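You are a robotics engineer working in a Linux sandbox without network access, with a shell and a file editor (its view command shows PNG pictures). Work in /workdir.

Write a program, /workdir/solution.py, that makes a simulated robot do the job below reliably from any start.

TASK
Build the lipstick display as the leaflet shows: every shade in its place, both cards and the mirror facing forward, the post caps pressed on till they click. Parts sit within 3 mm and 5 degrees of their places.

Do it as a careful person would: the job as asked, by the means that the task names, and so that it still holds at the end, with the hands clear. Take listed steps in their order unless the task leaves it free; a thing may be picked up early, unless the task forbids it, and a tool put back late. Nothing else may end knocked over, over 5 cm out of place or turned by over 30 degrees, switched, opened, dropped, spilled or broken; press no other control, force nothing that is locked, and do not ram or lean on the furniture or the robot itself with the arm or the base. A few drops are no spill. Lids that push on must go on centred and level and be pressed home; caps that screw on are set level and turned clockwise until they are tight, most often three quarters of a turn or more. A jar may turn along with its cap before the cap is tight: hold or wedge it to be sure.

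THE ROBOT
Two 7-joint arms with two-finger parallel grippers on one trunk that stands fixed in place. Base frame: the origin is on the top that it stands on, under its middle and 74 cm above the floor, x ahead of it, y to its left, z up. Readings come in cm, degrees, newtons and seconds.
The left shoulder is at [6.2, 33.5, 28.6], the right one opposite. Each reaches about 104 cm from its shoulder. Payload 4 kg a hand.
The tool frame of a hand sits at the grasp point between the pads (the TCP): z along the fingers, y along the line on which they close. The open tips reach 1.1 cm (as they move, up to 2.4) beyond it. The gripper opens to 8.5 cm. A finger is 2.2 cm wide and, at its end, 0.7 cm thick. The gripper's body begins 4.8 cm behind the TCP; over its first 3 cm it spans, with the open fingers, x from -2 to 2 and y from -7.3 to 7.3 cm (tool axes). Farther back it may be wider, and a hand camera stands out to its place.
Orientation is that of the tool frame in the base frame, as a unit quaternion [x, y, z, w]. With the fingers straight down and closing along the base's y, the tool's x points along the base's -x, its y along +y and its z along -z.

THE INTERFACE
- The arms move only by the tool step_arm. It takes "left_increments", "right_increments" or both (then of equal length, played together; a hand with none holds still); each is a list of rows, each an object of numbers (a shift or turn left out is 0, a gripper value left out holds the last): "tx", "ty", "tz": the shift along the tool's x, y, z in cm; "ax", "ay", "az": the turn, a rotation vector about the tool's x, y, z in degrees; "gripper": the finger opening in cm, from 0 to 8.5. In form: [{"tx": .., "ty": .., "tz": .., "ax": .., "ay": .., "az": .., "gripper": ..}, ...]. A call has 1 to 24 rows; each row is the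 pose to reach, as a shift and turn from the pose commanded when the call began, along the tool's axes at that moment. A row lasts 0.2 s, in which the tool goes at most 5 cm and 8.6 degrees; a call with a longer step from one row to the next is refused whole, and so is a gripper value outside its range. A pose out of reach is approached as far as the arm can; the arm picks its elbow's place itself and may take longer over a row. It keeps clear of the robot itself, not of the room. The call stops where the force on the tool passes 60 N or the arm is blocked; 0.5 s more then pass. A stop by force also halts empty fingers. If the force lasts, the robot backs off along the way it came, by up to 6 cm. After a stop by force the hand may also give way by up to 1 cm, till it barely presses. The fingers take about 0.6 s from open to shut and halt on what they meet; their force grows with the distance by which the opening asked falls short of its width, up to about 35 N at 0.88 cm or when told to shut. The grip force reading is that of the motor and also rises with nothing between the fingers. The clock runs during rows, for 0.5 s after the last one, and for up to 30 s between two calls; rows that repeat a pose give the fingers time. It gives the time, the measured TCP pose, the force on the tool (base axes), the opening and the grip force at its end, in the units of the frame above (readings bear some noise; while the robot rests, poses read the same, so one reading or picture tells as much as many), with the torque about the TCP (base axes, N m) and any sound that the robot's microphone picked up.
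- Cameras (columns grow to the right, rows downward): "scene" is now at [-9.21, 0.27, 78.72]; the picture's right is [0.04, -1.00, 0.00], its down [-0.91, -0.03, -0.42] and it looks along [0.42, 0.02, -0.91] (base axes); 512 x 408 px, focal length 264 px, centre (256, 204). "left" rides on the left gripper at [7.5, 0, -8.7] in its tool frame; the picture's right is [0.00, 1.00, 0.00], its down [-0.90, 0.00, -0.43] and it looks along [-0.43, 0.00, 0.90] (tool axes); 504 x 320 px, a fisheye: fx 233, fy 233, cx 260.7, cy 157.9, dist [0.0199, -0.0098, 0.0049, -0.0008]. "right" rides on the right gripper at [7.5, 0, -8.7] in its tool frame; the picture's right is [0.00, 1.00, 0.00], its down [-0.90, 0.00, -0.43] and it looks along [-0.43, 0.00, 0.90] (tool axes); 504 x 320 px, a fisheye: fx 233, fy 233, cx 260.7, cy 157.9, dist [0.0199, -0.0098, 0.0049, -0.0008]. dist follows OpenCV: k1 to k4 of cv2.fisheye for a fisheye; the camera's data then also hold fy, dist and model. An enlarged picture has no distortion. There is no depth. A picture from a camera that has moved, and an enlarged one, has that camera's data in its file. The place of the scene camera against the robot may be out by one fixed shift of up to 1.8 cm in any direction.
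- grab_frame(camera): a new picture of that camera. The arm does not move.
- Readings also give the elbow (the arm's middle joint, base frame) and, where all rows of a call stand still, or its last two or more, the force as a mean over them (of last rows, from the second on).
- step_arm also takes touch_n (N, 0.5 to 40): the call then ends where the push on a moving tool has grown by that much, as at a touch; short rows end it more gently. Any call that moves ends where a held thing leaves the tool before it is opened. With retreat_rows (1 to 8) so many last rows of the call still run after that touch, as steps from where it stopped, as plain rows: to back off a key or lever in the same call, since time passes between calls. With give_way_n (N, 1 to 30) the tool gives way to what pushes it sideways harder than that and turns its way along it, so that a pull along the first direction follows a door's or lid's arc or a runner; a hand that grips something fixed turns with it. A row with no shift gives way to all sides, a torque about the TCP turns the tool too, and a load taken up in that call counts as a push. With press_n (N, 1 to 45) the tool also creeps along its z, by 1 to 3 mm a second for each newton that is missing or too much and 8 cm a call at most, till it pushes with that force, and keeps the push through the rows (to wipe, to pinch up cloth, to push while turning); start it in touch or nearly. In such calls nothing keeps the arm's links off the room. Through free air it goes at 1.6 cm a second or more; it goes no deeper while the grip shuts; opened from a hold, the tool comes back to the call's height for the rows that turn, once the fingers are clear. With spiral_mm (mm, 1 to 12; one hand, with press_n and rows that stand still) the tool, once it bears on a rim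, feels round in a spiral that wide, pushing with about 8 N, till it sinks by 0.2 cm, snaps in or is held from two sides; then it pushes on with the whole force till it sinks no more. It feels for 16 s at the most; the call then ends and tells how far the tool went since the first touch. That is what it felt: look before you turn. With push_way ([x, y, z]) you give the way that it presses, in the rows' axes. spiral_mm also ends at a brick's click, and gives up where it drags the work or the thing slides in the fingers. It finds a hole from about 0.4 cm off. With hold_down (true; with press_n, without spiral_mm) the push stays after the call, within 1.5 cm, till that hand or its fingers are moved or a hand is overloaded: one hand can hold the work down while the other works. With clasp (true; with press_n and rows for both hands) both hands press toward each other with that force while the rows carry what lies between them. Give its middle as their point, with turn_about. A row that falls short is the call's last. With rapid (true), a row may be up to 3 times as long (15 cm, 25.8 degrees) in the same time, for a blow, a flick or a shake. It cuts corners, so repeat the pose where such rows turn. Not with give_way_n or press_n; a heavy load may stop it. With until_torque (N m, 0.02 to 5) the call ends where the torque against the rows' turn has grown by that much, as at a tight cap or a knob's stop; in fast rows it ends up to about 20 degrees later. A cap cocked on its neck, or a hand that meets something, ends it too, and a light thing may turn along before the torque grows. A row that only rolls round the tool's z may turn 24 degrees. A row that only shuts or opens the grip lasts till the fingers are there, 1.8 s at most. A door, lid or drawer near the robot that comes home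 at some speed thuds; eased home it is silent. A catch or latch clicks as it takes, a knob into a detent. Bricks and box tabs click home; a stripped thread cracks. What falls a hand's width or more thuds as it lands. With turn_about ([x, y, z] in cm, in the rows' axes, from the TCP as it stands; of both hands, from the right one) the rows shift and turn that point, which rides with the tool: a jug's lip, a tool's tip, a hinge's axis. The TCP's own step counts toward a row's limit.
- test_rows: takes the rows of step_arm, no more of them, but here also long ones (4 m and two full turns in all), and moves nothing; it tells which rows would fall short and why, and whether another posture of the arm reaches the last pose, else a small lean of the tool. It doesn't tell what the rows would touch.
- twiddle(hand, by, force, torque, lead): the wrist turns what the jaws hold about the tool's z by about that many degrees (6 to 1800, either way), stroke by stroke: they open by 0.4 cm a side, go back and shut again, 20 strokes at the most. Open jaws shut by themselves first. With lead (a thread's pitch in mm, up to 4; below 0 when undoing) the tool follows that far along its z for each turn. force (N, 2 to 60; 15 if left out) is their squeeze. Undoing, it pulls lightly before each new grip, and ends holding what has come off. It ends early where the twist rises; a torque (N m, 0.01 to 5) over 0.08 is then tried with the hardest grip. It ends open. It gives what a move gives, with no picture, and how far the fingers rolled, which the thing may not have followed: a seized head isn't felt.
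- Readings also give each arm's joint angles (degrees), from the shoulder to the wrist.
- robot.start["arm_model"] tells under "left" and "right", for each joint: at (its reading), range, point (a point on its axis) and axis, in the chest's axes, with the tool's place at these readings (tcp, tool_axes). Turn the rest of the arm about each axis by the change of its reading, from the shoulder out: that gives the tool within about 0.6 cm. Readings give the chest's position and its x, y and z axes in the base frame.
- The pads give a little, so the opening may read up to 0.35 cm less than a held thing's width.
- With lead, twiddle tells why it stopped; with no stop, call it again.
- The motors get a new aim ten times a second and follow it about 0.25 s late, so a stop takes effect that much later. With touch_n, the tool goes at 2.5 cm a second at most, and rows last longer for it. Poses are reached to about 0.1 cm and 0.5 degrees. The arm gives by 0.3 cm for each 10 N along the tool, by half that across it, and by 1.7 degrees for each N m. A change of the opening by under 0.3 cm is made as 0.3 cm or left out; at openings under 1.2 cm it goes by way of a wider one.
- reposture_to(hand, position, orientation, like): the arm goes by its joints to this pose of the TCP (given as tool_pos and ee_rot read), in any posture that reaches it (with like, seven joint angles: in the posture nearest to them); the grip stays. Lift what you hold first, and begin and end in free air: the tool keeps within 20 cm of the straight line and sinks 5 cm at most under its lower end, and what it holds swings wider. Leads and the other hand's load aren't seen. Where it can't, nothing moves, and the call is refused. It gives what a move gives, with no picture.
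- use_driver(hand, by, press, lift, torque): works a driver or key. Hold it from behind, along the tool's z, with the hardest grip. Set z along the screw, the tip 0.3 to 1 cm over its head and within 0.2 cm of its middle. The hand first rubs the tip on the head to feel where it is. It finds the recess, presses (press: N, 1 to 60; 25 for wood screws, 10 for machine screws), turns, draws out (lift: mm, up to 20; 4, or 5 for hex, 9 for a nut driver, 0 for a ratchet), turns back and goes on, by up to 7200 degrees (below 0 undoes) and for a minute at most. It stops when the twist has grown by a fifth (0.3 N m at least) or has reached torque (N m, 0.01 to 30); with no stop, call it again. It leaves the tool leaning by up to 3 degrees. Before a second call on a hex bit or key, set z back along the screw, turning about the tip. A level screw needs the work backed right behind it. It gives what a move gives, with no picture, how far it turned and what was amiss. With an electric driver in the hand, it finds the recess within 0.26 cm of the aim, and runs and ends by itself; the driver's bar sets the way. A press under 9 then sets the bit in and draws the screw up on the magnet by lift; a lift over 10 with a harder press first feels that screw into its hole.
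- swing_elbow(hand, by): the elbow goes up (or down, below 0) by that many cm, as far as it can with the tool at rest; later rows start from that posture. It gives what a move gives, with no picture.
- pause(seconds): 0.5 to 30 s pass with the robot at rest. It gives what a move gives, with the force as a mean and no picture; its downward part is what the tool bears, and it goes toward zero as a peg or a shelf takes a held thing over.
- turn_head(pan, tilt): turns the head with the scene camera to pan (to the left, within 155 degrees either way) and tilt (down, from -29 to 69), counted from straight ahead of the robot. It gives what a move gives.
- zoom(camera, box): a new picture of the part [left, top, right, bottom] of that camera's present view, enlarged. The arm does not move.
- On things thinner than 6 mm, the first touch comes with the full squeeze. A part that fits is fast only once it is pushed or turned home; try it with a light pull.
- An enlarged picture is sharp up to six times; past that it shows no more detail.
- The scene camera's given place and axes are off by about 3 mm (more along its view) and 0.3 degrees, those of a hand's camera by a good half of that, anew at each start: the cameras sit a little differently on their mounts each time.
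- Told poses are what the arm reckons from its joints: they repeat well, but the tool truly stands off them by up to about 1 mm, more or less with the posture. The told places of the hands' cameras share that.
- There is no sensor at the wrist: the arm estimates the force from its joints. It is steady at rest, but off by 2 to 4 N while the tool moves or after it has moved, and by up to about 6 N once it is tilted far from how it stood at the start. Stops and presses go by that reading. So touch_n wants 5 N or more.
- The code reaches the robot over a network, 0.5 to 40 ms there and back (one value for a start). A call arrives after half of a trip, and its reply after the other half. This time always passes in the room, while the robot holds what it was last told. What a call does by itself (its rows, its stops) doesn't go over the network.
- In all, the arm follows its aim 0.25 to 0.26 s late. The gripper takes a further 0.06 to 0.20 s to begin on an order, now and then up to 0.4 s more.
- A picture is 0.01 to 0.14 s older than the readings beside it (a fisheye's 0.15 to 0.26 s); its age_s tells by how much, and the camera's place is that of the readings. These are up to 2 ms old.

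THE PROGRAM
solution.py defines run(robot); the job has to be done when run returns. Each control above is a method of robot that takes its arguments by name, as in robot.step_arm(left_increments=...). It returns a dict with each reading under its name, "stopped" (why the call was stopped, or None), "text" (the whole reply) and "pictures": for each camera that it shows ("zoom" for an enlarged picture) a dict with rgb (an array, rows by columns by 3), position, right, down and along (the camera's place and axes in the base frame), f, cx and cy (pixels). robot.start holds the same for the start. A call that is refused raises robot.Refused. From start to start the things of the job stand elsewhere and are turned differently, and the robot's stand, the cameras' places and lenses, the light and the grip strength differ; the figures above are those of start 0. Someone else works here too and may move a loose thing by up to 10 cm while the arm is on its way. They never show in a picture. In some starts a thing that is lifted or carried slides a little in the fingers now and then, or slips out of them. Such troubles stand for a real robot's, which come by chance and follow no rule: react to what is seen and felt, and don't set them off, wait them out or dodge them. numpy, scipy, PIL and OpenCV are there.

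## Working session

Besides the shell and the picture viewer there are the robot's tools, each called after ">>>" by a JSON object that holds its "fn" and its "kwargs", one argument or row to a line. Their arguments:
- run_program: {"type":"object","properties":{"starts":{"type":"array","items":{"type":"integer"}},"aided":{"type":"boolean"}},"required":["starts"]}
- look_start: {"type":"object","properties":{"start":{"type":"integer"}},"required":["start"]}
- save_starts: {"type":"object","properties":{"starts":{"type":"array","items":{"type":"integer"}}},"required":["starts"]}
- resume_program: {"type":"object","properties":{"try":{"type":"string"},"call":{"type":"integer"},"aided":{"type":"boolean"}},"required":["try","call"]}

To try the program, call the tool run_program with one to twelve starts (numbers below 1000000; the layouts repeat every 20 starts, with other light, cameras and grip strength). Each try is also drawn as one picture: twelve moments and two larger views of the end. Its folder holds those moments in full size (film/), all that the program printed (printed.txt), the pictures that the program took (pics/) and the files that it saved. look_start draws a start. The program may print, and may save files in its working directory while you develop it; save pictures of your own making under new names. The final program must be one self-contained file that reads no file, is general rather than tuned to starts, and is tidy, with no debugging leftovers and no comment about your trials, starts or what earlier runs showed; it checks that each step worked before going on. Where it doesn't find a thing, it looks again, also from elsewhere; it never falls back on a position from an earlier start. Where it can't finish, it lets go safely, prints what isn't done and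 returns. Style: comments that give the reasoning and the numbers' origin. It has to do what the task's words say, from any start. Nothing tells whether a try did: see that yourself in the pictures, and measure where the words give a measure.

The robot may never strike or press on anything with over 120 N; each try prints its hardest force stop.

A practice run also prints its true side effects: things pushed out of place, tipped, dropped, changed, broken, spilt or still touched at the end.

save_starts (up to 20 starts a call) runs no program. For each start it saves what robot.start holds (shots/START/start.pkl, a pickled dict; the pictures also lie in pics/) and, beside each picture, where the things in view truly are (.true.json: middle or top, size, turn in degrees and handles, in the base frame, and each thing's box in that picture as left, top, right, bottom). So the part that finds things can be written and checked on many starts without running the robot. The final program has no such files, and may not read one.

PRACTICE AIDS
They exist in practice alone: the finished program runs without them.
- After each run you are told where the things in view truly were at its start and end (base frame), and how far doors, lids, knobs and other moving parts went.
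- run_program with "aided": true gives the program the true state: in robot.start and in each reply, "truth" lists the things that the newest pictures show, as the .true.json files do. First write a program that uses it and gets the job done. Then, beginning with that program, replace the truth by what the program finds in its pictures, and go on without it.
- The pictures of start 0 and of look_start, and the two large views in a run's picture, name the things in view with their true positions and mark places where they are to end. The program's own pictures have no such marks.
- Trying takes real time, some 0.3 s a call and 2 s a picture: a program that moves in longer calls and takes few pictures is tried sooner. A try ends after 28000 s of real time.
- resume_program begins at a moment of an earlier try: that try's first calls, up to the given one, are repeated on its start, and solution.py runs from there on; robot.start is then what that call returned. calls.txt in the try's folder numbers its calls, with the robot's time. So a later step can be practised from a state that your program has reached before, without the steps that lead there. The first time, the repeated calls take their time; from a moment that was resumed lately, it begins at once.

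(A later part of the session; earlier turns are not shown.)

```bash
cd /workdir; cat src/d_shapes.py src/e_parts.py
```

```text
# ---------------------------------------------------------------------------------------------------------------------
# Shapes: every thing is a few boxes and drums. They serve both to find it in a picture and to keep clear of it.
# ---------------------------------------------------------------------------------------------------------------------

def circle(radius, z, x=0.0, y=0.0, count=12):
    angles = np.arange(count) * 2 * np.pi / count
    return np.c_[x + radius * np.cos(angles), y + radius * np.sin(angles), np.full(count, z)]


def lattice(xs, ys, zs):
    return np.array(list(itertools.product(xs, ys, zs)), float)


def line(middle, way, half):
    """Points along an edge, short of its rounded corners, and the way from each to the next."""
    reach = max(half - 0.15, half / 3)
    steps = np.linspace(-reach, reach, 8 if reach < 3 else 16)
    return middle + steps[:, None] * way, np.tile(way * (steps[1] - steps[0]), (len(steps), 1))


@dataclass
class Solid:
    shape: str              # "box" or "drum"; one of no height is a mere outline, such as the rim of a hole
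    frame: np.ndarray       # its middle and axes in the frame of its thing
    half: np.ndarray
    sharp: bool = True      # whether its edges are known well enough to go by
    bevel: float = 0.0      # the radius to which a box's edges are rounded, or that of a dome that tops a drum

    def gaps(self, points):
        """How far the points lie outside it (below 0: inside)."""
        local = np.abs(carry(inverse(self.frame), points))
        over = local - self.half
        if self.shape == "drum":
            over = np.stack([norm(local[..., :2]) - self.half[0], over[..., 2]], -1)
        return norm(np.maximum(over, 0)) + np.minimum(over.max(-1), 0)

    def hides(self, points, eye):
        """Which points it hides from the eye. It is taken a little thinner, so that it does not hide its own edges."""
        half = self.half - 0.04 - 0.3 * self.bevel
        if half.min() <= 0:
            return np.zeros(len(points), bool)
        start = carry(inverse(self.frame), points)
        way = carry(inverse(self.frame), eye) - start + 1e-9
        ends = np.sort([(-half - start) / way, (half - start) / way], axis=0)
        enter, leave = ends[0].max(-1), ends[1].min(-1)
        if self.shape == "drum":
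            square = (way[:, :2] ** 2).sum(-1)
            middle = -(start * way)[:, :2].sum(-1) / square
            chord = middle ** 2 - ((start[:, :2] ** 2).sum(-1) - half[0] ** 2) / square
            chord = np.sign(chord) * np.sqrt(np.abs(chord))
            enter, leave = np.maximum(enter, middle - chord), np.minimum(leave, middle + chord)
        return np.maximum(enter, 0) < np.minimum(leave, 1)

    def edges(self, eye):
        """Points on the edges that face the eye, and for each the way to the next one along its edge."""
        pieces = (self.box_edges if self.shape == "box" else self.drum_edges)(carry(inverse(self.frame), eye))
        points, ways = map(np.vstack, zip(*pieces, np.zeros((2, 0, 3))))
        return carry(self.frame, points), ways @ self.frame[:3, :3].T

    def box_edges(self, eye):
        half, axes = self.half, np.eye(3)
        for axis in range(3 if half[2] else 2):
            one, two = (other for other in range(3) if other != axis)
            for a, b in itertools.product((1, -1), (1, -1) if half[two] else (1,)):
                faces = int(a * eye[one] > half[one]) + int(b * eye[two] > half[two])
                outward = a * axes[one] + b * axes[two]
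                core = outward * (half - self.bevel)
                if faces == 1:      # an outline lies where the line of sight grazes the rounding
                    graze = cross(axes[axis], eye - core)
                    outward = graze * np.sign(graze @ outward)
                if faces:
                    yield line(core + self.bevel * unit(outward), axes[axis], half[axis])

    def drum_edges(self, eye):
        (radius, _, half), ring, arc = self.half, circle(1, 0, count=30), np.radians(12) * self.half[0]
        for level in (-1,) if self.bevel else (1, -1) if half else (1,):
            seen = ring[(ring @ eye > radius) | (level * eye[2] > half)]
            yield radius * seen + level * half * UP, arc * seen[:, (1, 0, 2)] * (-1, 1, 0)
        for side in (1, -1) if half and norm(eye[:2]) > radius else ():
            angle = np.arctan2(eye[1], eye[0]) + side * np.arccos(radius / norm(eye[:2]))
            yield line((radius * np.cos(angle), radius * np.sin(angle), -self.bevel / 2), UP, half - self.bevel / 2)
        if self.bevel:
            centre = (half - radius) * UP
            toward, share = unit(eye - centre), radius / norm(eye - centre)
            across = unit(cross(toward, (0.6, 0.8, 0)))
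            ring = ring @ np.array([across, cross(toward, across), toward])
            outline = radius * (share * toward + np.sqrt(1 - share ** 2) * ring)
            yield (centre + outline)[outline[:, 2] > 0], arc * np.cross(toward, ring)[outline[:, 2] > 0]

    def skin(self, spacing):
        """Points all over its surface."""
        steps = [np.linspace(-1, 1, int(np.ceil(2 * half / spacing)) + 1 + (self.shape == "drum")) for half in self.half]
        grid = np.array(list(itertools.product(*steps)))
        grid = grid[np.abs(grid).max(-1) == 1]
        if self.shape == "drum":
            grid[:, :2] = unit(grid[:, :2]) * np.abs(grid[:, :2]).max(-1, keepdims=True)
        return carry(self.frame, grid * self.half)


def box(depth, width, low, high, x=0.0, y=0.0, sharp=True, bevel=0.0):
    return Solid("box", shift(x, y, (low + high) / 2), np.array([depth, width, high - low]) / 2, sharp, bevel)


def drum(diameter, low, high, x=0.0, y=0.0, sharp=True, bevel=0.0):
    return Solid("drum", shift(x, y, (low + high) / 2), np.array([diameter, diameter, high - low]) / 2, sharp, bevel)


def placed(solids, frame, grown=0.0):
    return [Solid(solid.shape, frame @ solid.frame, solid.half + grown, solid.sharp, solid.bevel) for solid in solids]


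def finger_reach(opening):
    """How far the fingertips reach beyond the TCP: they swing on links of 5.75 cm, from 1.1 cm when open to 2.4."""
    return np.sqrt(5.75 ** 2 - (3.7 - (8.54 - opening) / 2) ** 2) - 3.3


@lru_cache
def finger_solids(opening):
    """The fingers and the body between them in the tool frame, as measured in pictures that the other hand took."""
    tip, inner = finger_reach(opening), opening / 2
    solids = [box(3.8, 8.4, -9.7, -4.8)]
    for side in (1, -1):
        solids += [box(2.2, 0.7, tip - 0.7, tip, y=side * (inner + 0.35)),
                   box(2.2, 1.35, tip - 4.4, tip - 0.7, y=side * (inner + 0.675)),
                   box(2.8, 2.4, tip - 5.6, tip - 4.3, y=side * (inner + 1.5))]
        # Each finger's two links, as bars between their joints.
        for depth, *joints in ((2.8, (inner + 2.4, tip - 5.1), (6.05, -7.3)),
                               (3.8, (inner + 0.7, tip - 4.6), (1.3, -6.7))):
            start, end = (np.array([0, side * y, z]) for y, z in joints)
            lean = np.degrees(np.arctan2(start[1] - end[1], end[2] - start[2]))
            solids.append(Solid("box", shift(*(start + end) / 2) @ turn(x=lean),
                                np.array([depth / 2, 0.6, norm(end - start) / 2 + 0.45])))
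    return solids


@lru_cache
def hand_solids(opening):
    """The fingers, the wrist, a counterweight and the two cameras."""
    return finger_solids(opening) + [drum(7.5, -13, -9.7), drum(9.2, -31, -13), box(2.5, 2.6, -12, -8, x=-4.25),
                                     box(6.1, 2.6, -12.5, -9, x=6.75), box(4.1, 9.2, -18, -13, x=5.75)]


def moving_hand_solids(first, last):
    """The hand while its fingers go from one opening to another: as they close, their tips reach farther."""
    narrow, wide = sorted((round(first, 1), round(last, 1)))
    return hand_solids(wide) + ([box(2.2, wide + 1.4, -4.8, finger_reach(narrow))] if wide > narrow + 0.3 else [])


# ---------------------------------------------------------------------------------------------------------------------
# The things of the job, as measured in enlarged pictures. A thing's frame lies at the middle of its foot, with z up
# and its face toward -x.
# ---------------------------------------------------------------------------------------------------------------------

# Red, green and blue as shares of those of the bare table.
COLOURS = {"red": (0.99, 0.30, 0.32), "orange": (1.2, 0.57, 0.46), "pink": (1.18, 0.74, 0.95),
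           "purple": (0.5, 0.33, 0.48), "beige": (1.03, 0.76, 0.64), "brown": (0.56, 0.39, 0.34),
           "gold": (1.1, 0.92, 0.55), "rose": (1.11, 0.92, 0.96), "wood": (0.72, 0.6, 0.45)}
# The shades from left to right, as the leaflet's view from above shows them.
LIPSTICK_SHADES = ("red", "orange", "pink", "purple", "beige", "brown")
GLOSS_SHADES = ("pink", "orange", "red", "purple")

BASE_TOP, SOCKET_TOP, RACK_TOP, RACK_FLOOR = 2.6, 3.8, 2.3, 0.5
RINGS = [(-4.2, 9 - 3.6 * i) for i in range(6)]
SOCKETS = [(6.2, 11.5), (6.2, -11.5)]
RISER_PLACE, POT_PLACE, MIRROR_PLACE, STRIP_PLACE = (1, 0), (0, 12.8), (0, -12.8), (-7.3, 0)
RISER_HOLES = [(0, 6 - 4 * i) for i in range(4)]
RACK_PLACES = [(0, 8.5), (0, 2.5), (0, -7), (4.3, 0), (-4.3, 0)]     # the posts, mirror, header card and shade strip
RISER_TOP, POST_TOP, CAP_TOP = 4.4, 16.0, 2.3
FLOOR, GROOVE, PEG, HOLE = 0.8, 7.2, 0.8, 1.8
QUARTERS = (0, 90, 180, 270)


@dataclass
class Patch:
    """Points of a thing that show a colour, or with wanted=False points beside it that show any other."""
    colour: str
    points: np.ndarray
    wanted: bool = True


@dataclass
class Grasp:
    hand: np.ndarray        # the tool's pose in the thing's frame
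    width: float
    cost: float


@dataclass(eq=False)
class Thing:
    name: str
    solids: list
    patches: list = ()
    grasps: list = ()
    period: float = 360.0       # the turn about z after which it has the same shape; 0 if it is round
    slack: tuple = (1.3, 4)     # how much sliding and swinging between the pads to look for in a picture
    sides: list = ((90, 0),)    # how else it can rest: tipped by the first angle, after a turn about z by the second
    tells: list = ()            # patches that tell its ends, sides or shade apart however it rests
    low_grasps: list = ()       # the grasps for when it lies
    marks: list = ()            # outlines that tell its sides apart
    pose: np.ndarray = None     # None while it is held or lost
    haunts: tuple = ()          # where to look first once it is lost

    @cached_property
    def skin(self):
        spacing = 0.5 if max(solid.half.max() for solid in self.solids) < 20 else 1.5
        return np.vstack([solid.skin(spacing) for solid in self.solids if solid.half.all()])

    @cached_property
    def corners(self):
        return lattice(*zip(self.skin.min(0), self.skin.max(0)))

    @cached_property
    def middle(self):
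        return self.corners.mean(0)

    @cached_property
    def size(self):
        return np.ptp(self.corners, axis=0)

    @property
    def flat(self):
        return self.size[0] < 0.5

    @property
    def fallen(self):
        return lies(self.pose)

    def stances(self):
        """How it can stand with its middle over the origin."""
        step = 15 if self.period == 90 else 5
        return [turn(z=yaw) for yaw in np.arange(-self.period / 2, self.period / 2, step)] or [np.eye(4)]

    def resting(self, sides, step):
        """How it can rest on these sides with its middle over the origin."""
        frames = [turn(y=tilt) @ turn(z=roll) @ shift(*-self.middle) for tilt, roll in sides]
        frames = [shift(z=-carry(frame, self.skin)[:, 2].min()) @ frame for frame in frames]
        yaws = np.arange(-90, 90 if self.flat else 270, step)       # print aside, half a turn leaves a card the same
        return [turn(z=yaw) @ frame for frame in frames for yaw in (yaws if self.period or abs(frame[2, 2]) < 0.5 else [0])]

    def flipped(self, *axis):
        """Half a turn about this axis through the middle of its body."""
        return self.solids[0].frame @ turn(*np.multiply(axis, 180)) @ inverse(self.solids[0].frame)

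    def spins(self):
        """The turns that make no difference to how it is held or placed."""
        return [turn(z=yaw) for yaw in range(0, 360, {0: 15, 180: 180}.get(self.period, 360))]


def lies(frame):
    return tilt_of(frame) > 45


def grasps(width, yaws, heights, pitches=(0, 10, -10, 20, -20, 30, -30, 40, 50), offset=0.0):
    """Grasps from above with the fingertips at one of the heights (the first holds best), upright or leaning about
    the middle of the pads' last 1.8 cm. offset moves the hand along the thing toward its camera's side."""
    return sorted((Grasp(shift(z=height + 0.9) @ turn(z=yaw) @ shift(x=-offset) @ fingers_down(0, pitch)
                         @ shift(z=0.9 - finger_reach(width)), width, abs(pitch) / 15 + 0.5 * rank)
                   for yaw in yaws for rank, height in enumerate(heights) for pitch in pitches),
                  key=lambda grasp: grasp.cost)


def low_grasps(width, yaws, heights, thickness=None, pitches=(45, 60, 70, 90, 120, 140)):
    """Grasps across a lying thing, best at the first of the heights. Those that lean to its top share the quarter turn
    between taking it and setting it upright; the others only get it out of a tight place. Lying or standing, the
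    corners of the fingertips, 1.1 cm from their middle, stay 0.2 cm over the table."""
    result = []
    for height, yaw, pitch, sign in itertools.product(heights, yaws, pitches, (1, -1)):
        sine, cosine = np.abs([np.sin(np.radians(pitch)), np.cos(np.radians(pitch))])
        past_axis = min(((thickness or width) / 2 - 0.2 - 1.1 * cosine) / sine, 0.9)
        middle = max(height, 0.2 + 1.1 * sine + past_axis * cosine) if pitch < 90 else height
        hand = shift(z=middle) @ fingers_down(yaw, sign * pitch) @ shift(z=past_axis - finger_reach(width))
        result.append(Grasp(hand, width, heights.index(height) / 2))
    return result


def end_grasps(width, yaws, length):
    """Grasps from end to end for a lying thing that has no room at its sides."""
    return [Grasp(shift(z=length / 2) @ fingers_down(yaw, 90) @ turn(z=roll)
                  @ shift(z=width / 2 - 0.3 - finger_reach(length)), length, 1) for yaw in yaws for roll in (90, -90)]


def lipstick(shade):
    """A tube with a chamfered top; the four outlines are the edges of its gold band and its label."""
    solids = [drum(2.08, 0.1, 7.04), drum(1.93, 7.04, 7.2, sharp=False), drum(1.78, 7.2, 7.2)]
    top = [Patch(shade, circle(0.35, 7.2, count=6)), Patch(shade, circle(0.8, 7.2)),
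           Patch(shade, circle(1.45, 7.2), False), Patch(shade, circle(2.2, 7.2), False),
           Patch("gold", circle(0.85, 7.8), False)]
    tells = [Patch(shade, np.vstack([circle(1.04, z) for z in (1, 2, 5.5, 6.5)] + [circle(0.5, 7.2)])),
             Patch("gold", circle(1.04, 2.88, count=24))]
    return Thing(f"{shade} lipstick", solids + [drum(2.08, z, z) for z in (2.96, 3.27, 3.55, 4.65)], top,
                 grasps(2.1, [0], (5.0, 5.7)), 0, tells=tells,
                 low_grasps=low_grasps(2.1, [0], (4.8, 6.3, 3.0, 1.0)) + end_grasps(2.1, [0], 7.2))


def gloss(shade):
    solids = [box(1.9, 1.9, 0, 5.28, bevel=0.18), box(1.9, 1.9, 5.2, 7.8, bevel=0.18), drum(1.4, 7.8, 7.8)]
    top = [Patch(shade, circle(0.35, 7.8, count=6)), Patch("gold", lattice((-0.7, 0.7), (-0.7, 0.7), [7.8])),
           Patch(shade, circle(1.1, 7.8), False)]
    tells = [Patch(shade, np.vstack([circle(0.95, z, count=4) for z in (0.5, 1.3, 2.1)] + [circle(0.35, 7.8)])),
             Patch("gold", np.vstack([circle(0.95, z, count=4) for z in (5.7, 6.5, 7.3)] + [circle(1, 7.8, count=8)]))]
    return Thing(f"{shade} gloss", solids, top, grasps(1.9, QUARTERS, (5.7, 6.3)), 90,
                 tells=tells, low_grasps=low_grasps(1.9, (0, 180), (6.2, 3.8, 1.2)) + end_grasps(1.9, (0, 180), 7.8))


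def cap():
    solids = [drum(2.4, 0, 2.2, bevel=1.2), *placed([drum(0.76, 0, 0)], turn(x=180))]
    top = [Patch("dark", circle(0.7, 1.3, count=8)), Patch("bare", circle(2.2, 1.3)),
           Patch("dark", circle(2.2, 1.3), False)]
    tells = [Patch("dark", np.vstack([circle(0.8, 0), circle(1.2, 0.7), circle(0.7, 1.98)]))]
    return Thing("post cap", solids, top, grasps(2.4, [0], [0.25], [0]) + grasps(2.4, [0], [0.65], (20, -20, 30, 40, 50)),
                 0, (1.0, 0), ((90, 0), (142, 0), (180, 0)), tells,
                 low_grasps(2.4, [0], [0.7]) + end_grasps(2.4, [0], CAP_TOP))


def pot():
    solids = [drum(3.62, 0, 5.4), drum(3.3, 5.4, 5.4), drum(2.9, 5.4, 6.8, sharp=False)]
    top = [Patch("speckled", circle(0.4, 6.0, count=6)), Patch("speckled", circle(1.0, 6.0)),
           Patch("bare", circle(2.6, 5.3)), Patch("speckled", circle(2.9, 5.3), False),
           Patch("tinted", circle(1.0, 6.0), False)]
    return Thing("wand pot", solids, top, grasps(3.6, [0], (3.0, 3.6)), 0,
                 tells=[Patch("speckled", circle(1.45, 6.0))], low_grasps=low_grasps(3.6, [0], (3.6, 1.3)))


def riser():
    """From its side or its top, it is turned onto its end first and from there onto its foot."""
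    holes, on_end = [y for _, y in RISER_HOLES], shift(0, 8.5, RISER_TOP / 2) @ turn(x=90)
    by_end = [Grasp(on_end @ grasp.hand, grasp.width, grasp.cost)
              for width, yaws, thickness in ((RISER_TOP, (0, 180), 4.0), (4.0, (90, 270), RISER_TOP))
              for grasp in low_grasps(width, yaws, (14.5, 8.5, 2.5), thickness, (30, 45, 60, 90, 120))]
    return Thing("gloss riser", [box(4, 17, 0, RISER_TOP)] + [box(2.04, 2.04, RISER_TOP, RISER_TOP, y=y) for y in holes],
                 [Patch("rose", lattice([x], range(-8, 9, 2), [RISER_TOP])) for x in (-1.5, 1.5)] +
                 [Patch("rose", lattice((-1, 0, 1), [y], [RISER_TOP])) for y in (-7.8, 0, 7.8)] +
                 [Patch("rose", lattice((-0.5, 0.5), holes, [RISER_TOP]), False),
                  Patch("rose", lattice((-2.6, 2.6), range(-8, 9, 2), [RISER_TOP]), False)],
                 grasps(4.0, (90, 270), [2.7]), 180, sides=((90, 0), (180, 0), (90, 90)), low_grasps=by_end)


def post():
    """Its groove is on its -y side."""
    solids = [box(2, 2.41, 0, POST_TOP, bevel=0.16), drum(0.69, POST_TOP, 16.7), drum(0.56, 16.78, 16.78),
              box(0.5, 0.66, POST_TOP, POST_TOP, y=-0.86)]
    top = [Patch("gold", lattice((-0.6, 0.6), (-0.7, 0, 0.7), [POST_TOP])), Patch("gold", circle(2.0, POST_TOP), False)]
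    groove = Solid("box", shift(0, -1.205, POST_TOP - GROOVE / 2) @ turn(x=90), np.array([0.25, GROOVE / 2, 0]))
    lying = [grasp for width, yaws, thickness in ((2.4, (0, 180), 2.0), (2.0, (90, 270), 2.4))
             for grasp in low_grasps(width, yaws, (10, 13, 6, 3, 15, 1), thickness, (45, 60, 70, 90, 120))]
    return Thing("post", solids, top, grasps(2.0, (90, 270), [13.0]), sides=[(90, roll) for roll in QUARTERS],
                 low_grasps=lying, marks=[groove])


def card(name, length, height, overlap, row, swatches):
    """The hand's camera sees a held card edge-on. With the card's end 1 cm beyond the camera, the end of its top edge
    stands out as one clean outline; its height and slope do not show. The swatches are printed at the height row on
    its face, and its back is blank."""
    end, ys = length / 2, np.add.outer(swatches, (-1, 0, 1)).ravel()
    tells = [Patch("tinted", lattice([x], ys, (z - 0.15, z + 0.15)), x < 0)
             for x, z in ((-0.15, row), (0.15, row), (0.15, height - row))]
    return Thing(name, [box(0.3, length, 0, height)], slack=(0, 0), tells=tells,
                 sides=[(tilt, 0) for tilt in (45, 68, 90, 112, 135)],
                 grasps=grasps(0.3, (90, 270), [height - overlap], (0, -5, -10, -20), end - 8.5) +
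                 grasps(0.3, (90, 270), [height - overlap], [8], end - 9.1),
                 low_grasps=[grasp for offset, pitches in ((end - 8.5, (0, -20)), (-2, (0, 20, -20)), (-6, (0, 20, 40)))
                             for grasp in grasps(0.3, (90, 270), [height - 1.3], pitches, offset)])


def mirror():
    """Stem and back are rose. The hand's camera sees only the rim of a held mirror, the same however it has swung."""
    disc = Solid("drum", shift(z=9.2) @ turn(y=90), np.array([2.97, 2.97, 0.4]))
    return Thing("mirror", [box(0.8, 1.38, 0, 6.3), disc], slack=(1.3, 0),
                 grasps=grasps(0.8, (90, 270), (9.3, 10.0), (0, 10, 20, 30, 40, -10, -20, -30)),
                 sides=((90, 0), (90, 180)),
                 low_grasps=low_grasps(1.38, (0, 180), (3.5, 1.2), 0.8) + low_grasps(5.94, (0, 180), [9.2], 0.8, [90]),
                 tells=[Patch("rose", lattice([0.4 * side], (-1.5, 0, 1.5), (7.7, 9.2, 10.7)), side > 0) for side in (1, -1)])


def base():
    solids = [box(17, 32, 0, BASE_TOP), box(4.16, 17.16, BASE_TOP, BASE_TOP, *RISER_PLACE),
              box(0.42, 21.8, BASE_TOP, BASE_TOP, *STRIP_PLACE), drum(3.76, BASE_TOP, BASE_TOP, *POT_PLACE),
              box(0.9, 1.5, BASE_TOP, BASE_TOP, *MIRROR_PLACE)]
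    solids += [drum(diameter, BASE_TOP, BASE_TOP, *place) for place in RINGS for diameter in (2.96, 2.38)]
    for place in SOCKETS:
        solids += [box(3.32, 3.72, BASE_TOP, SOCKET_TOP, *place), box(2.12, 2.52, SOCKET_TOP, SOCKET_TOP, *place)]
    rings = np.vstack([circle(1.34, BASE_TOP, *place) for place in RINGS])
    beyond = np.vstack([circle(1.34, BASE_TOP, -4.2, y) for y in (12.6, -12.6)])
    return Thing("base", solids, [Patch("tinted", rings[i:i + 24]) for i in (0, 24, 48)] +
                 [Patch("tinted", np.vstack([circle(0.6, BASE_TOP, *place, 4) for place in RINGS]), False),
                  Patch("tinted", beyond, False),
                  Patch("dark", lattice((-8, -6.4, -2, 4, 7.5), (-15, -7.2, 0, 7.2, 15), [BASE_TOP]))])


def rack():
    beside = [lattice((-7, 7), range(-12, 13, 4), [RACK_TOP]), lattice(range(-4, 5, 2), (-14, 14), [RACK_TOP])]
    bolts = [drum(1.2, RACK_TOP, 2.8, y=y, sharp=False) for y in (11.3, -11.3)]
    return Thing("rack", [box(11, 25, 0, RACK_TOP), *bolts] + [box(0.42, 21.9, RACK_TOP, RACK_TOP, x) for x in (4.3, -4.3)],
                 [Patch("wood", lattice((-5, -2.5, 2.5, 5), ys, [RACK_TOP])) for ys in ((-12, -11), (-4, 4), (11, 12))]
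                 + [Patch("wood", np.vstack(beside), False)])


def leaflet():
    """An A3 sheet on a stand, leaning back by 30 degrees. The black view from above, low on its right, marks it."""
    def on_sheet(ys, zs):
        return carry(turn(y=30), lattice([0], ys, zs))

    across = (-19, -16, -13.4, -11, -7.8)
    return Thing("leaflet", placed([box(2.4, 44, -1, 30.7, x=0.4)], turn(y=30)),
                 [Patch("dark", on_sheet(across, (1.75, 7.5))), Patch("dark", on_sheet((-18.8, -7.8), (2.9, 4.6, 6.35))),
                  Patch("dark", on_sheet((-3, -1, 1, 3), (2.3, 2.9))),
                  Patch("dark", on_sheet((-20.3, -6.2), (1.75, 4.6, 7.5)), False),
                  Patch("dark", on_sheet(across, (0.6, 10.4)), False)])


def robot_body(arms):
    """The arms' columns and the mast of the head, with 0.5 cm to spare."""
    columns = [drum(width, low, high, *arm.shoulder[:2]) for arm in arms
               for width, low, high in ((10.4, 0, 19), (14, 19, 36))]
    pole = Solid("drum", shift(-7.5, 0, 41.5) @ turn(y=-13.4), np.array([2.5, 2.5, 33]))
    return Thing("robot", columns + [drum(11, 0, 4.5), box(19, 6, 0, 11, x=-2), pole], pose=np.eye(4))
```

```bash
cd /workdir; cat src/f_fit.py src/g_search.py src/h_plan.py
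```

```text
# ---------------------------------------------------------------------------------------------------------------------
# Fitting a shape to the edges in pictures
# ---------------------------------------------------------------------------------------------------------------------

def moved(frame, change):
    """The frame after a small change: a shift (first three numbers) and a turn along its own axes."""
    return frame @ shift(*change[:3]) @ turn(*change[3:])


class Edges:
    """The edges of a shape that one view should show, and how sharply the picture changes to either side of them."""
    STEP = 0.5      # pixels between two samples across an edge

    def __init__(self, view, solids, frame, reach, screens=()):
        eye = carry(inverse(frame), view.eye)
        points, ways = map(np.vstack, zip(*(solid.edges(eye) for solid in solids if solid.sharp)))
        world = carry(frame, points)
        pixels = view.pixels(world)
        along = view.pixels(carry(frame, points + 0.01 * unit(ways))) - pixels
        scale = view.focal / norm(world - view.eye)     # pixels in a cm
        keep = view.holds(pixels, 6) & (norm(along) > 0.002 * scale)        # an edge seen end-on tells nothing
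        for solid in placed(solids, frame) + view.fingers + list(screens):
            keep[keep] = ~solid.hides(world[keep], view.eye)
        self.view, self.points, self.pixels, self.scale = view, points[keep], pixels[keep], scale[keep]
        along = unit(along[keep])
        self.across = along[:, ::-1] * (1, -1)
        half = int(reach * scale.mean() / self.STEP) + 6
        self.steps = np.arange(-half, half + 1) * self.STEP
        self.slope = np.zeros((len(self.points), len(self.steps)))
        if len(self.points):
            spots = self.pixels[:, None] + self.steps[:, None] * self.across[:, None]
            profile = np.mean([sample(view.smooth, spots + tap * along[:, None]) for tap in (-3, -1.5, 0, 1.5, 3)], 0)
            self.slope[:, 1:-1] = norm(profile[:, 2:] - profile[:, :-2])
        # Weak and strong edges count nearly alike: gloss makes some very strong, and shade hides others.
        crest = cv2.dilate(self.slope, np.ones((1, 3))) == self.slope if len(self.points) else False
        self.crests = np.where(crest, self.slope ** 2 / (self.slope ** 2 + view.grain ** 2), 0)

    def offsets(self, frame, camera=None):
        """How far across themselves the edges move in the picture when the shape takes this pose."""
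        return ((self.view.pixels(carry(frame, self.points), camera) - self.pixels) * self.across).sum(-1)

    def match(self, frame, window):
        """Takes for each point the best edge within about window cm of where this pose puts it."""
        spread = np.maximum(window * self.scale, 1.2)[:, None]
        worth = self.crests * np.exp(-0.5 * ((self.steps - self.offsets(frame)[:, None]) / spread) ** 2)
        rows, best = np.arange(len(worth)), np.clip(worth.argmax(1), 1, len(self.steps) - 2)
        before, at, after = (self.slope[rows, best + i] for i in (-1, 0, 1))
        vertex = np.clip((after - before) / (2 * np.maximum(2 * at - before - after, 1e-9)), -1, 1)
        self.found, self.worth = self.steps[best] + self.STEP * vertex, worth[rows, best]

    def misses(self, frame, camera=None):
        """The matched edges' distances from the shape at this pose, in cm."""
        return (self.offsets(frame, camera) - self.found) / self.scale * np.sqrt(self.worth)


def fit(solids, frame, views, reach, screens=()):
    """The pose near frame at which the solids' edges lie best on those of the views, and the share of edges found.

    reach tells for each shift and turn along the frame's axes how far off the pose may be; 0 holds it fixed."""
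    reach, first = np.array(reach, float), frame
    free = np.flatnonzero(reach)

    def changed(numbers):
        change = np.zeros(6)
        change[free] = numbers
        return moved(first, change)

    size = max(norm(solid.frame[:3, 3]) + norm(solid.half) for solid in solids)
    span = min(norm(reach[:3]) + np.radians(norm(reach[3:])) * size, 1.5)
    seen = [edges for edges in (Edges(view, solids, frame, span, screens) for view in views) if len(edges.points)]
    if not seen:
        return frame, 0.0
    # First a search over the whole reach, with the edges' motion taken as linear, in rounds that narrow it down.
    rates = [np.array([edges.offsets(changed(step * 0.1)) * 10 for step in np.diag(reach[free])]) for edges in seen]
    count = max(int(6000 ** (1 / len(free))) // 2, 2)
    grid = np.array(list(itertools.product(np.linspace(-1, 1, 2 * min(count, 15) + 1), repeat=len(free))))
    numbers = np.zeros(len(free))
    for share in (1, 0.3):
        trials, score = numbers + share * grid, 0
        for edges, rate in zip(seen, rates):
            blur = max(share * np.abs(rate).max(0).mean() / count / edges.STEP / 2, 2)
            worth = cv2.GaussianBlur(edges.crests, (0, 1), blur) * blur
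            spots = np.clip((trials @ rate - edges.steps[0]) / edges.STEP + 0.5, 0, len(edges.steps) - 1).astype(int)
            score = score + worth[np.arange(len(worth)), spots].sum(1)
        numbers = trials[np.argmax(score * (1 - 0.03 * (trials ** 2).sum(1)))]
    numbers = numbers * reach[free]
    for window in (0.06, 0.04, 0.03):
        frame = changed(numbers)
        seen = [edges for edges in (Edges(view, solids, frame, 0.2, screens) for view in views) if len(edges.points)]
        if not seen:
            return first, 0.0
        for edges in seen:
            edges.match(frame, window)
        numbers = least_squares(
            lambda x: np.concatenate([edges.misses(changed(x)) for edges in seen] + [0.02 * x / reach[free]]),
            numbers, loss="soft_l1", f_scale=0.015, x_scale=reach[free]).x
    return changed(numbers), float(np.concatenate([edges.worth for edges in seen]).mean())


def support(solids, frame, views, screens):
    """How many more of the solids' edges the views bear out than not."""
    seen = [edges for edges in (Edges(view, solids, frame, 0.2, screens) for view in views) if len(edges.points)]
    for edges in seen:
        edges.match(frame, 0.04)
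    return sum((2 * edges.worth - 1).sum() for edges in seen)


# ---------------------------------------------------------------------------------------------------------------------
# Searching the table by colour
# ---------------------------------------------------------------------------------------------------------------------

TABLE_LOW, TABLE_HIGH = (-14, -72), (74, 76)


def table_colour(view):
    """The bare table's colour in a view: that of the lighter ones among its nearly grey pixels."""
    rgb = view.rgb[::6, ::6].reshape(-1, 3) + 4.0
    red, blue = np.log(rgb[:, 0] / rgb[:, 1]), np.log(rgb[:, 2] / rgb[:, 1])
    grey = rgb[(np.abs(red) < 0.25) & (np.abs(blue + 0.08) < 0.28)]
    grey = grey if len(grey) > 50 else rgb
    low, high = np.percentile(grey[:, 1], (50, 90))
    return np.median(grey[(grey[:, 1] >= low) & (grey[:, 1] <= high)], axis=0) - 4


def likeness(view, colour):
    """How well each pixel fits a colour, from 0 to 1. Light and gloss change a colour's hue least."""
    if colour not in view.likenesses:
        rgb = cv2.GaussianBlur((view.rgb / table_colour(view)).astype(np.float32), (0, 0), 0.7)
        light = rgb.max(-1) + 0.02
        tint = (rgb[..., ::2] - rgb[..., 1:2]) / light[..., None]
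        if colour == "dark":
            misfit = (light / 0.25) ** 2 + (norm(tint) * light / 0.05) ** 2
        elif colour == "bare":
            misfit = (np.log(light / 0.95) / 0.2) ** 2 + (norm(tint) / 0.04) ** 2
        elif colour == "tinted":
            misfit = (0.3 / (norm(tint) + 1e-3)) ** 2
        elif colour == "speckled":
            blur = 0.3 * view.focal / view.eye[2]       # the wands' tips are 0.3 cm thick
            spread = cv2.GaussianBlur(np.abs(light - cv2.GaussianBlur(light, (0, 0), blur)), (0, 0), blur)
            misfit = (0.16 / (spread + 1e-3)) ** 2 + (norm(cv2.GaussianBlur(tint, (0, 0), blur)) / 0.1) ** 2
        else:
            model = np.array(COLOURS[colour])
            aim = (model[::2] - model[1]) / model.max()
            strength, hue = norm(aim), unit(aim)
            misfit = ((tint @ hue - strength) / (0.02 + 0.15 * strength)) ** 2 + (np.log(light / model.max()) / 0.2) ** 2 \
                + (tint @ (hue[1], -hue[0]) / (0.07 if colour in ("gold", "wood") else 0.03)) ** 2
        view.likenesses[colour] = (255 / (1 + (misfit / 4) ** 2)).astype(np.uint8)       # bytes, to save memory
    return view.likenesses[colour] / np.float32(255)


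def agreement(thing, frame, views, screens):
    """How well the views show the colours that tell a thing's ends, sides or shade apart; 1 if it has none. A colour
    that no view can see counts half."""
    result, screens = 1.0, placed(thing.solids, frame) + screens
    for patch in thing.tells:
        points, shown = carry(frame, patch.points), []
        for view in views:
            pixels = view.pixels(points)
            seen = view.holds(pixels) & ~np.any([solid.hides(points, view.eye) for solid in screens], 0)
            shown += list(sample(likeness(view, patch.colour), pixels[None])[0, seen])
        share = np.mean(shown) if shown else patch.wanted / 2
        result *= (share if patch.wanted else 1 - share) ** (1 / len(thing.tells))
    return result


class Chart:
    """What several views show of the table at a given height, laid over one another."""
    CELL = 0.2
    PLANE = 1.5     # about the middle of a lying thing

    def __init__(self, views, low=TABLE_LOW, high=TABLE_HIGH):
        self.views, self.low, self.layers = views, low, {}
        self.shape = tuple(np.rint(np.subtract(high, low) / self.CELL).astype(int) + 1)
        self.places = low + self.CELL * np.stack(np.indices(self.shape), -1)

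    def spread(self, view, image, height=PLANE):
        """An image in the view's pixels, as it falls on the cells at this height."""
        lens = np.array([[view.focal, 0, view.middle[0]], [0, view.focal, view.middle[1]], [0, 0, 1]])
        cells = np.array([[0, self.CELL, self.low[0]], [self.CELL, 0, self.low[1]], [0, 0, height], [0, 0, 1]])
        return cv2.warpPerspective(image, lens @ inverse(view.camera)[:3] @ cells, self.shape[::-1],
                                   flags=cv2.INTER_LINEAR | cv2.WARP_INVERSE_MAP)

    def layer(self, colour, height):
        if (colour, height) not in self.layers:
            total = sum(self.spread(view, np.dstack([likeness(view, colour) * view.weight, view.weight]), height)
                        for view in self.views)
            self.layers[colour, height] = total[..., 0] / (total[..., 1] + 0.05)
        return self.layers[colour, height]

    def score(self, patches, stance):
        """For each cell, how well a thing that stood there, turned like stance, would explain the colours."""
        result = np.ones(self.shape, np.float32)
        for patch in patches:
            mean = np.zeros(self.shape, np.float32)
            for x, y, z in carry(stance, patch.points):
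                step = np.array([[1, 0, y / self.CELL], [0, 1, x / self.CELL]])
                mean += cv2.warpAffine(self.layer(patch.colour, round(z * 5) / 5), step, self.shape[::-1],
                                       flags=cv2.INTER_NEAREST | cv2.WARP_INVERSE_MAP) / len(patch.points)
            result *= mean if patch.wanted else 1 - mean
        return np.maximum(result, 0) ** (1 / sum(patch.wanted for patch in patches))

    def search(self, patches, stances, taken=(), count=1):
        """Scores and poses for the likeliest places outside the solids that are taken."""
        scores = np.array([self.score(patches, stance) for stance in stances])
        best, found = scores.max(0), []
        while len(found) < count and best.max() > 0:
            cell = np.unravel_index(best.argmax(), self.shape)
            if all(solid.gaps(np.r_[self.places[cell], 1]) > 0.5 for solid in taken):
                found.append((float(best[cell]), shift(*self.places[cell]) @ stances[scores[:, cell[0], cell[1]].argmax()]))
            best[norm(self.places - self.places[cell]) < 2] = 0
        return found

    def slopes(self, view, height=PLANE):
        """A view's slope in each cell as a complex number. Its angle is doubled, so that an edge counts the same
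        whichever side is the lighter one."""
        down, across = np.gradient(self.spread(view, view.smooth, height), axis=(0, 1))
        squares = ((down + 1j * across) ** 2).sum(-1)
        return squares / np.sqrt(np.abs(squares) + 1e-6)

    def changes(self, earlier, known):
        """Places, the largest first, where most views show edges that are neither in the earlier views from the same
        stations nor within the known solids."""
        total, weights, five = 0, 0.1, np.ones((5, 5))
        for view, old in zip(self.views, earlier):
            weight = self.spread(view, view.weight * view.beside(known))
            weight *= cv2.erode(weight * self.spread(old, old.weight), five) > 0
            now, before = np.abs(self.slopes(view)), cv2.dilate(np.abs(self.slopes(old)), np.ones((3, 3)))
            total += weight * cv2.dilate(np.float32(now > 2 * view.grain + 1.3 * before) * (weight > 0), five)
            weights += weight
        _, _, stats, middles = cv2.connectedComponentsWithStats(cv2.dilate(np.uint8(total > weights / 2), five))
        areas = stats[1:, cv2.CC_STAT_AREA] * self.CELL ** 2      # a cap, the smallest part, makes 18 square cm
        return [self.low + self.CELL * middles[1 + i, ::-1] for i in np.argsort(-areas) if areas[i] > 6]


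def scan(solids, stances, views, spot, known):
    """For each stance: how well the solids' edges can lie on those of the views within 4 cm of the spot, and where.
    Each view is spread out at every whole cm of height, so that a shift of the stance is the same shift of cells."""
    chart, reach = Chart(views, spot - 14, spot + 14), int(4 / Chart.CELL)
    scores = np.zeros((len(stances), 2 * reach + 1, 2 * reach + 1), np.float32)
    for view in views:
        fields, mask = [], view.weight * view.beside(known)
        for height in range(int(POST_TOP) + 5):
            free, slopes = cv2.erode(chart.spread(view, mask, height), np.ones((3, 3))) > 0, chart.slopes(view, height)
            slopes *= free * np.abs(slopes) / (np.abs(slopes) ** 2 + (5 * view.grain) ** 2)
            fields.append(cv2.GaussianBlur(np.float32(np.dstack([slopes.real, slopes.imag, free])), (0, 0), 0.6))
        windows = np.lib.stride_tricks.sliding_window_view(np.array(fields), scores.shape[1:], (1, 2))
        for score, stance in zip(scores, stances):
            shape = placed(solids, shift(*spot) @ stance)
            points, ways = map(np.vstack, zip(*(solid.edges(view.eye) for solid in shape if solid.sharp)))
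            seen = ~np.any([solid.hides(points, view.eye) for solid in shape], axis=0)
            rays, heights = np.array([points, points + ways])[:, seen] - view.eye, np.rint(points[seen, 2]).astype(int)
            starts, ends = view.eye[:2] + rays[..., :2] * (heights[:, None] - view.eye[2]) / rays[..., 2:]
            across = -((ends - starts) @ (1, 1j)) ** 2 / (norm(ends - starts) + 1e-6)
            rows, columns = np.clip(np.rint((starts - chart.low) / Chart.CELL).astype(int) - reach, 0, windows.shape[1] - 1).T
            # An edge that should show and does not counts against the stance.
            weights = np.float32([across.real, across.imag, -0.2 * np.abs(across)]).T
            score += np.tensordot(weights, windows[heights.clip(0, len(fields) - 1), rows, columns])
    cells = [np.array(np.unravel_index(score.argmax(), score.shape)) for score in scores]
    return [(float(score.max()), shift(*spot + (cell - reach) * Chart.CELL) @ stance)
            for score, cell, stance in zip(scores, cells, stances)]


# ---------------------------------------------------------------------------------------------------------------------
# Choosing arm, grasp and way
# ---------------------------------------------------------------------------------------------------------------------

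LET_GO = 0.6        # the fingers open by this much more than a thing's width to let go of it
ROOMY, TIGHT = (2.0,), (1.3, 0.7)       # the room to keep round hand and load on the way
OVER_PARTS = 9.5    # whatever travels stays above this height: the tallest loose part is 7.8 cm
# The first 10 cm of the way from a hand's camera to what its fingers hold.
SIGHT_LINE = placed([box(0.2, 0.2, 0, 10)], shift(*CAMERA_MOUNT[:3, 3]) @ turn(y=-30))[0]


def cloud_of(things):
    """Points on the things' surfaces, sorted by y so that those near a place are quickly cut out."""
    points = np.vstack([carry(thing.pose, thing.skin) for thing in things if thing.pose is not None])
    return np.asfortranarray(points[np.argsort(points[:, 1])])


def lowest(solids, hand):
    rows = hand[2] @ np.array([solid.frame for solid in solids])
    return np.min(rows[:, 3] - (np.abs(rows[:, :3]) * [solid.half for solid in solids]).sum(1))


def clearance(solids, hand, cloud, enough=1.0):
    """The gap between solids that ride on the hand and the cloud's points, or enough if it is wider."""
    if lowest(solids, hand) < 0.1:
        return -1.0
    frames = hand @ np.array([solid.frame for solid in solids])
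    extents = np.einsum("nij,nj->ni", np.abs(frames[:, :3, :3]), [solid.half for solid in solids]) + enough
    lows, highs = frames[:, :3, 3] - extents, frames[:, :3, 3] + extents

    def within(points, low, high):
        x, _, z = (points := points[slice(*np.searchsorted(points[:, 1], (low[1], high[1])))]).T
        return points[(x > low[0]) & (x < high[0]) & (z > low[2]) & (z < high[2])]

    cloud = within(cloud, lows.min(0), highs.max(0))
    for solid, low, high in zip(solids, lows, highs) if len(cloud) else ():
        near = within(cloud, low, high)
        if len(near) and enough > 0:
            enough = min(enough, solid.gaps(carry(inverse(hand), near)).min())
    return enough


def strain(arm, hand, opening, cloud, limit=np.inf):
    """How awkward a pose is for an arm, by its posture and the room around the hand; infinite if over the limit."""
    if hand[2, 2] > -0.4:       # leaning by over 65 degrees, the wrist would come near the table
        return np.inf
    cost = norm(hand[:2, 3] - arm.shoulder[:2]) / 50 + 2 * max(FOLDED + 2 - norm(wrist_of(hand) - arm.shoulder), 0) \
        + max(14 - arm.headroom(hand), 0) / 2
    for rise in (0, 4, 8):
        wrist_turn = arm.wrist_turn(shift(z=rise) @ hand) if cost < limit else None
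        if wrist_turn is None or abs(wrist_turn) > 165:
            return np.inf
        cost += (wrist_turn / 350) ** 2
    cost += 1.5 * (clearance([SIGHT_LINE], hand, cloud, 0.3) < 0.3)
    gap = 1.0
    for rise in (0, 3, 6):
        gap = clearance(hand_solids(opening), shift(z=rise) @ hand, cloud, gap)
        if gap < 0.12 or cost + 6 * (1 - gap) ** 2 > limit:
            return np.inf
    return cost + 6 * (1 - gap) ** 2


@dataclass
class Plan:
    arm: Arm
    grasp: Grasp
    spin: np.ndarray        # the thing's turn about its own axis that the grasp counts from
    opening: float
    place: np.ndarray       # where the thing, so turned, is to be let go
    cost: float


def plan_move(arms, thing, start, places, cloud, barred):
    """The least awkward way to take a thing at start and bring it to one of the places, or None. barred lists arms with
    poses that they have turned out not to reach."""
    def rate(hand, opening, limit):
        if any(other is arm and norm((wrist_of(hand) - wrist_of(bad))[:2]) < 3 for other, bad in barred):
            return np.inf
        return strain(arm, hand, opening, cloud, limit)

    best = Plan(None, None, None, 0, None, np.inf)
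    for grasp, arm in itertools.product(thing.low_grasps if lies(start) else thing.grasps, arms):
        put, goal = best.cost - grasp.cost - 0.4, None      # no way of taking it costs less than 0.4
        for place in places if put > 0 else ():
            cost = rate(place @ grasp.hand, min(grasp.width + LET_GO, WIDE), put)
            put, goal = (cost, place) if cost < put else (put, goal)
        for (extra, toll), spin in itertools.product(((2.0, 0), (1.1, 1.0)), thing.spins() if goal is not None else ()):
            cost, opening = grasp.cost + put + toll, min(grasp.width + extra, WIDE)
            cost += rate(start @ spin @ grasp.hand, opening, best.cost - cost)
            if cost < best.cost:
                best = Plan(arm, grasp, spin, opening, goal, cost)
    return best if best.arm else None


def arch(arm, start, goal, solids, cloud, room):
    """Straight up and round the shoulder to a pose over the goal, as low as leaves this room all round; or None."""
    def raised(hand, height, most=np.inf):
        return shift(z=min(max(height - hand[2, 3], 0), arm.headroom(hand), most)) @ hand

    def free(hand, room=room):
        return clearance(solids, hand, cloud, room + 0.1) > room

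    for height in range(int(min(start[2, 3], goal[2, 3])), 48):
        first, last = raised(start, height), raised(goal, height)
        if any(high[2, 3] > low[2, 3] + GROOVE + 0.5 and not free(high, 0.1) for low, high in ((start, first), (goal, last))):
            break       # what is met past the depth of the deepest hole overhangs the way up
        if lowest(solids, last) > OVER_PARTS and free(last) and free(first):
            way = arm.swing(first, last)
            way = [raised(hand, height, 3 * min(i + 1, len(way) - 1 - i)) for i, hand in enumerate(way)]
            if all(arm.wrist_turn(hand) is not None and lowest(solids, hand) > OVER_PARTS and free(hand) for hand in way):
                return [first] + way
    return None


def sidestep(arm, hand, solids, cloud, length):
    """For a pose that may be hemmed in: a rise over the parts and the level step that gains most room; or None."""
    if not length:
        return []
    over = shift(z=max(OVER_PARTS + 0.5 - lowest(solids, hand), 0)) @ hand
    steps = [shift(*step) @ over for step in circle(length, 0)]
    steps = [step for step in steps if all(
        arm.wrist_turn(frame) is not None and clearance(solids, frame, cloud) > 0.1
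        for frame in (between(over, step, share) for share in np.linspace(0, 1, length // 2 + 1)))]
    rooms = [min(clearance(solids, shift(z=z) @ step, cloud, 8) for z in (0, 8)) for step in steps]
    return [over, steps[np.argmax(rooms)]] if steps else None


def sagged(arm, way, start, goal, solids, cloud):
    """An arch with each pose as low as leaves room all round, and with slopes of 3 cm from one pose to the next."""
    def free(hand):
        return lowest(solids, hand) > OVER_PARTS and arm.wrist_turn(hand) is not None \
            and clearance(solids, hand, cloud, ROOMY[0] + 0.1) > ROOMY[0]

    lows = np.array([next(low for low in itertools.count(hand[2, 3], -1) if not free(shift(z=low - 1 - hand[2, 3]) @ hand))
                     for hand in way])
    lows[[0, -1]] = np.maximum(lows[[0, -1]], (start[2, 3], goal[2, 3]))
    steps = np.arange(len(way))
    return [shift(z=min(np.max(lows - 3 * np.abs(steps - i)) - hand[2, 3], 0)) @ hand for i, hand in enumerate(way)]


def ways(arm, start, goal, solids, cloud, rooms, low=False):
    """Lists of poses that lead from start to a pose over the goal, the roomiest and plainest first. A load is best
    carried low, where a fall does least harm."""
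    outs, backs = (lru_cache(partial(sidestep, arm, hand, solids, cloud)) for hand in (start, goal))
    for room, out, back in itertools.product(rooms, (0, 8, 16), (0, 8, 16)):
        if outs(out) is not None and backs(back) is not None:
            ends = ([start] + outs(out))[-1], ([goal] + backs(back))[-1]
            if way := arch(arm, *ends, solids, cloud, room):
                if low:
                    yield outs(out) + sagged(arm, way, *ends, solids, cloud) + backs(back)[::-1]
                yield outs(out) + way + backs(back)[::-1]
```

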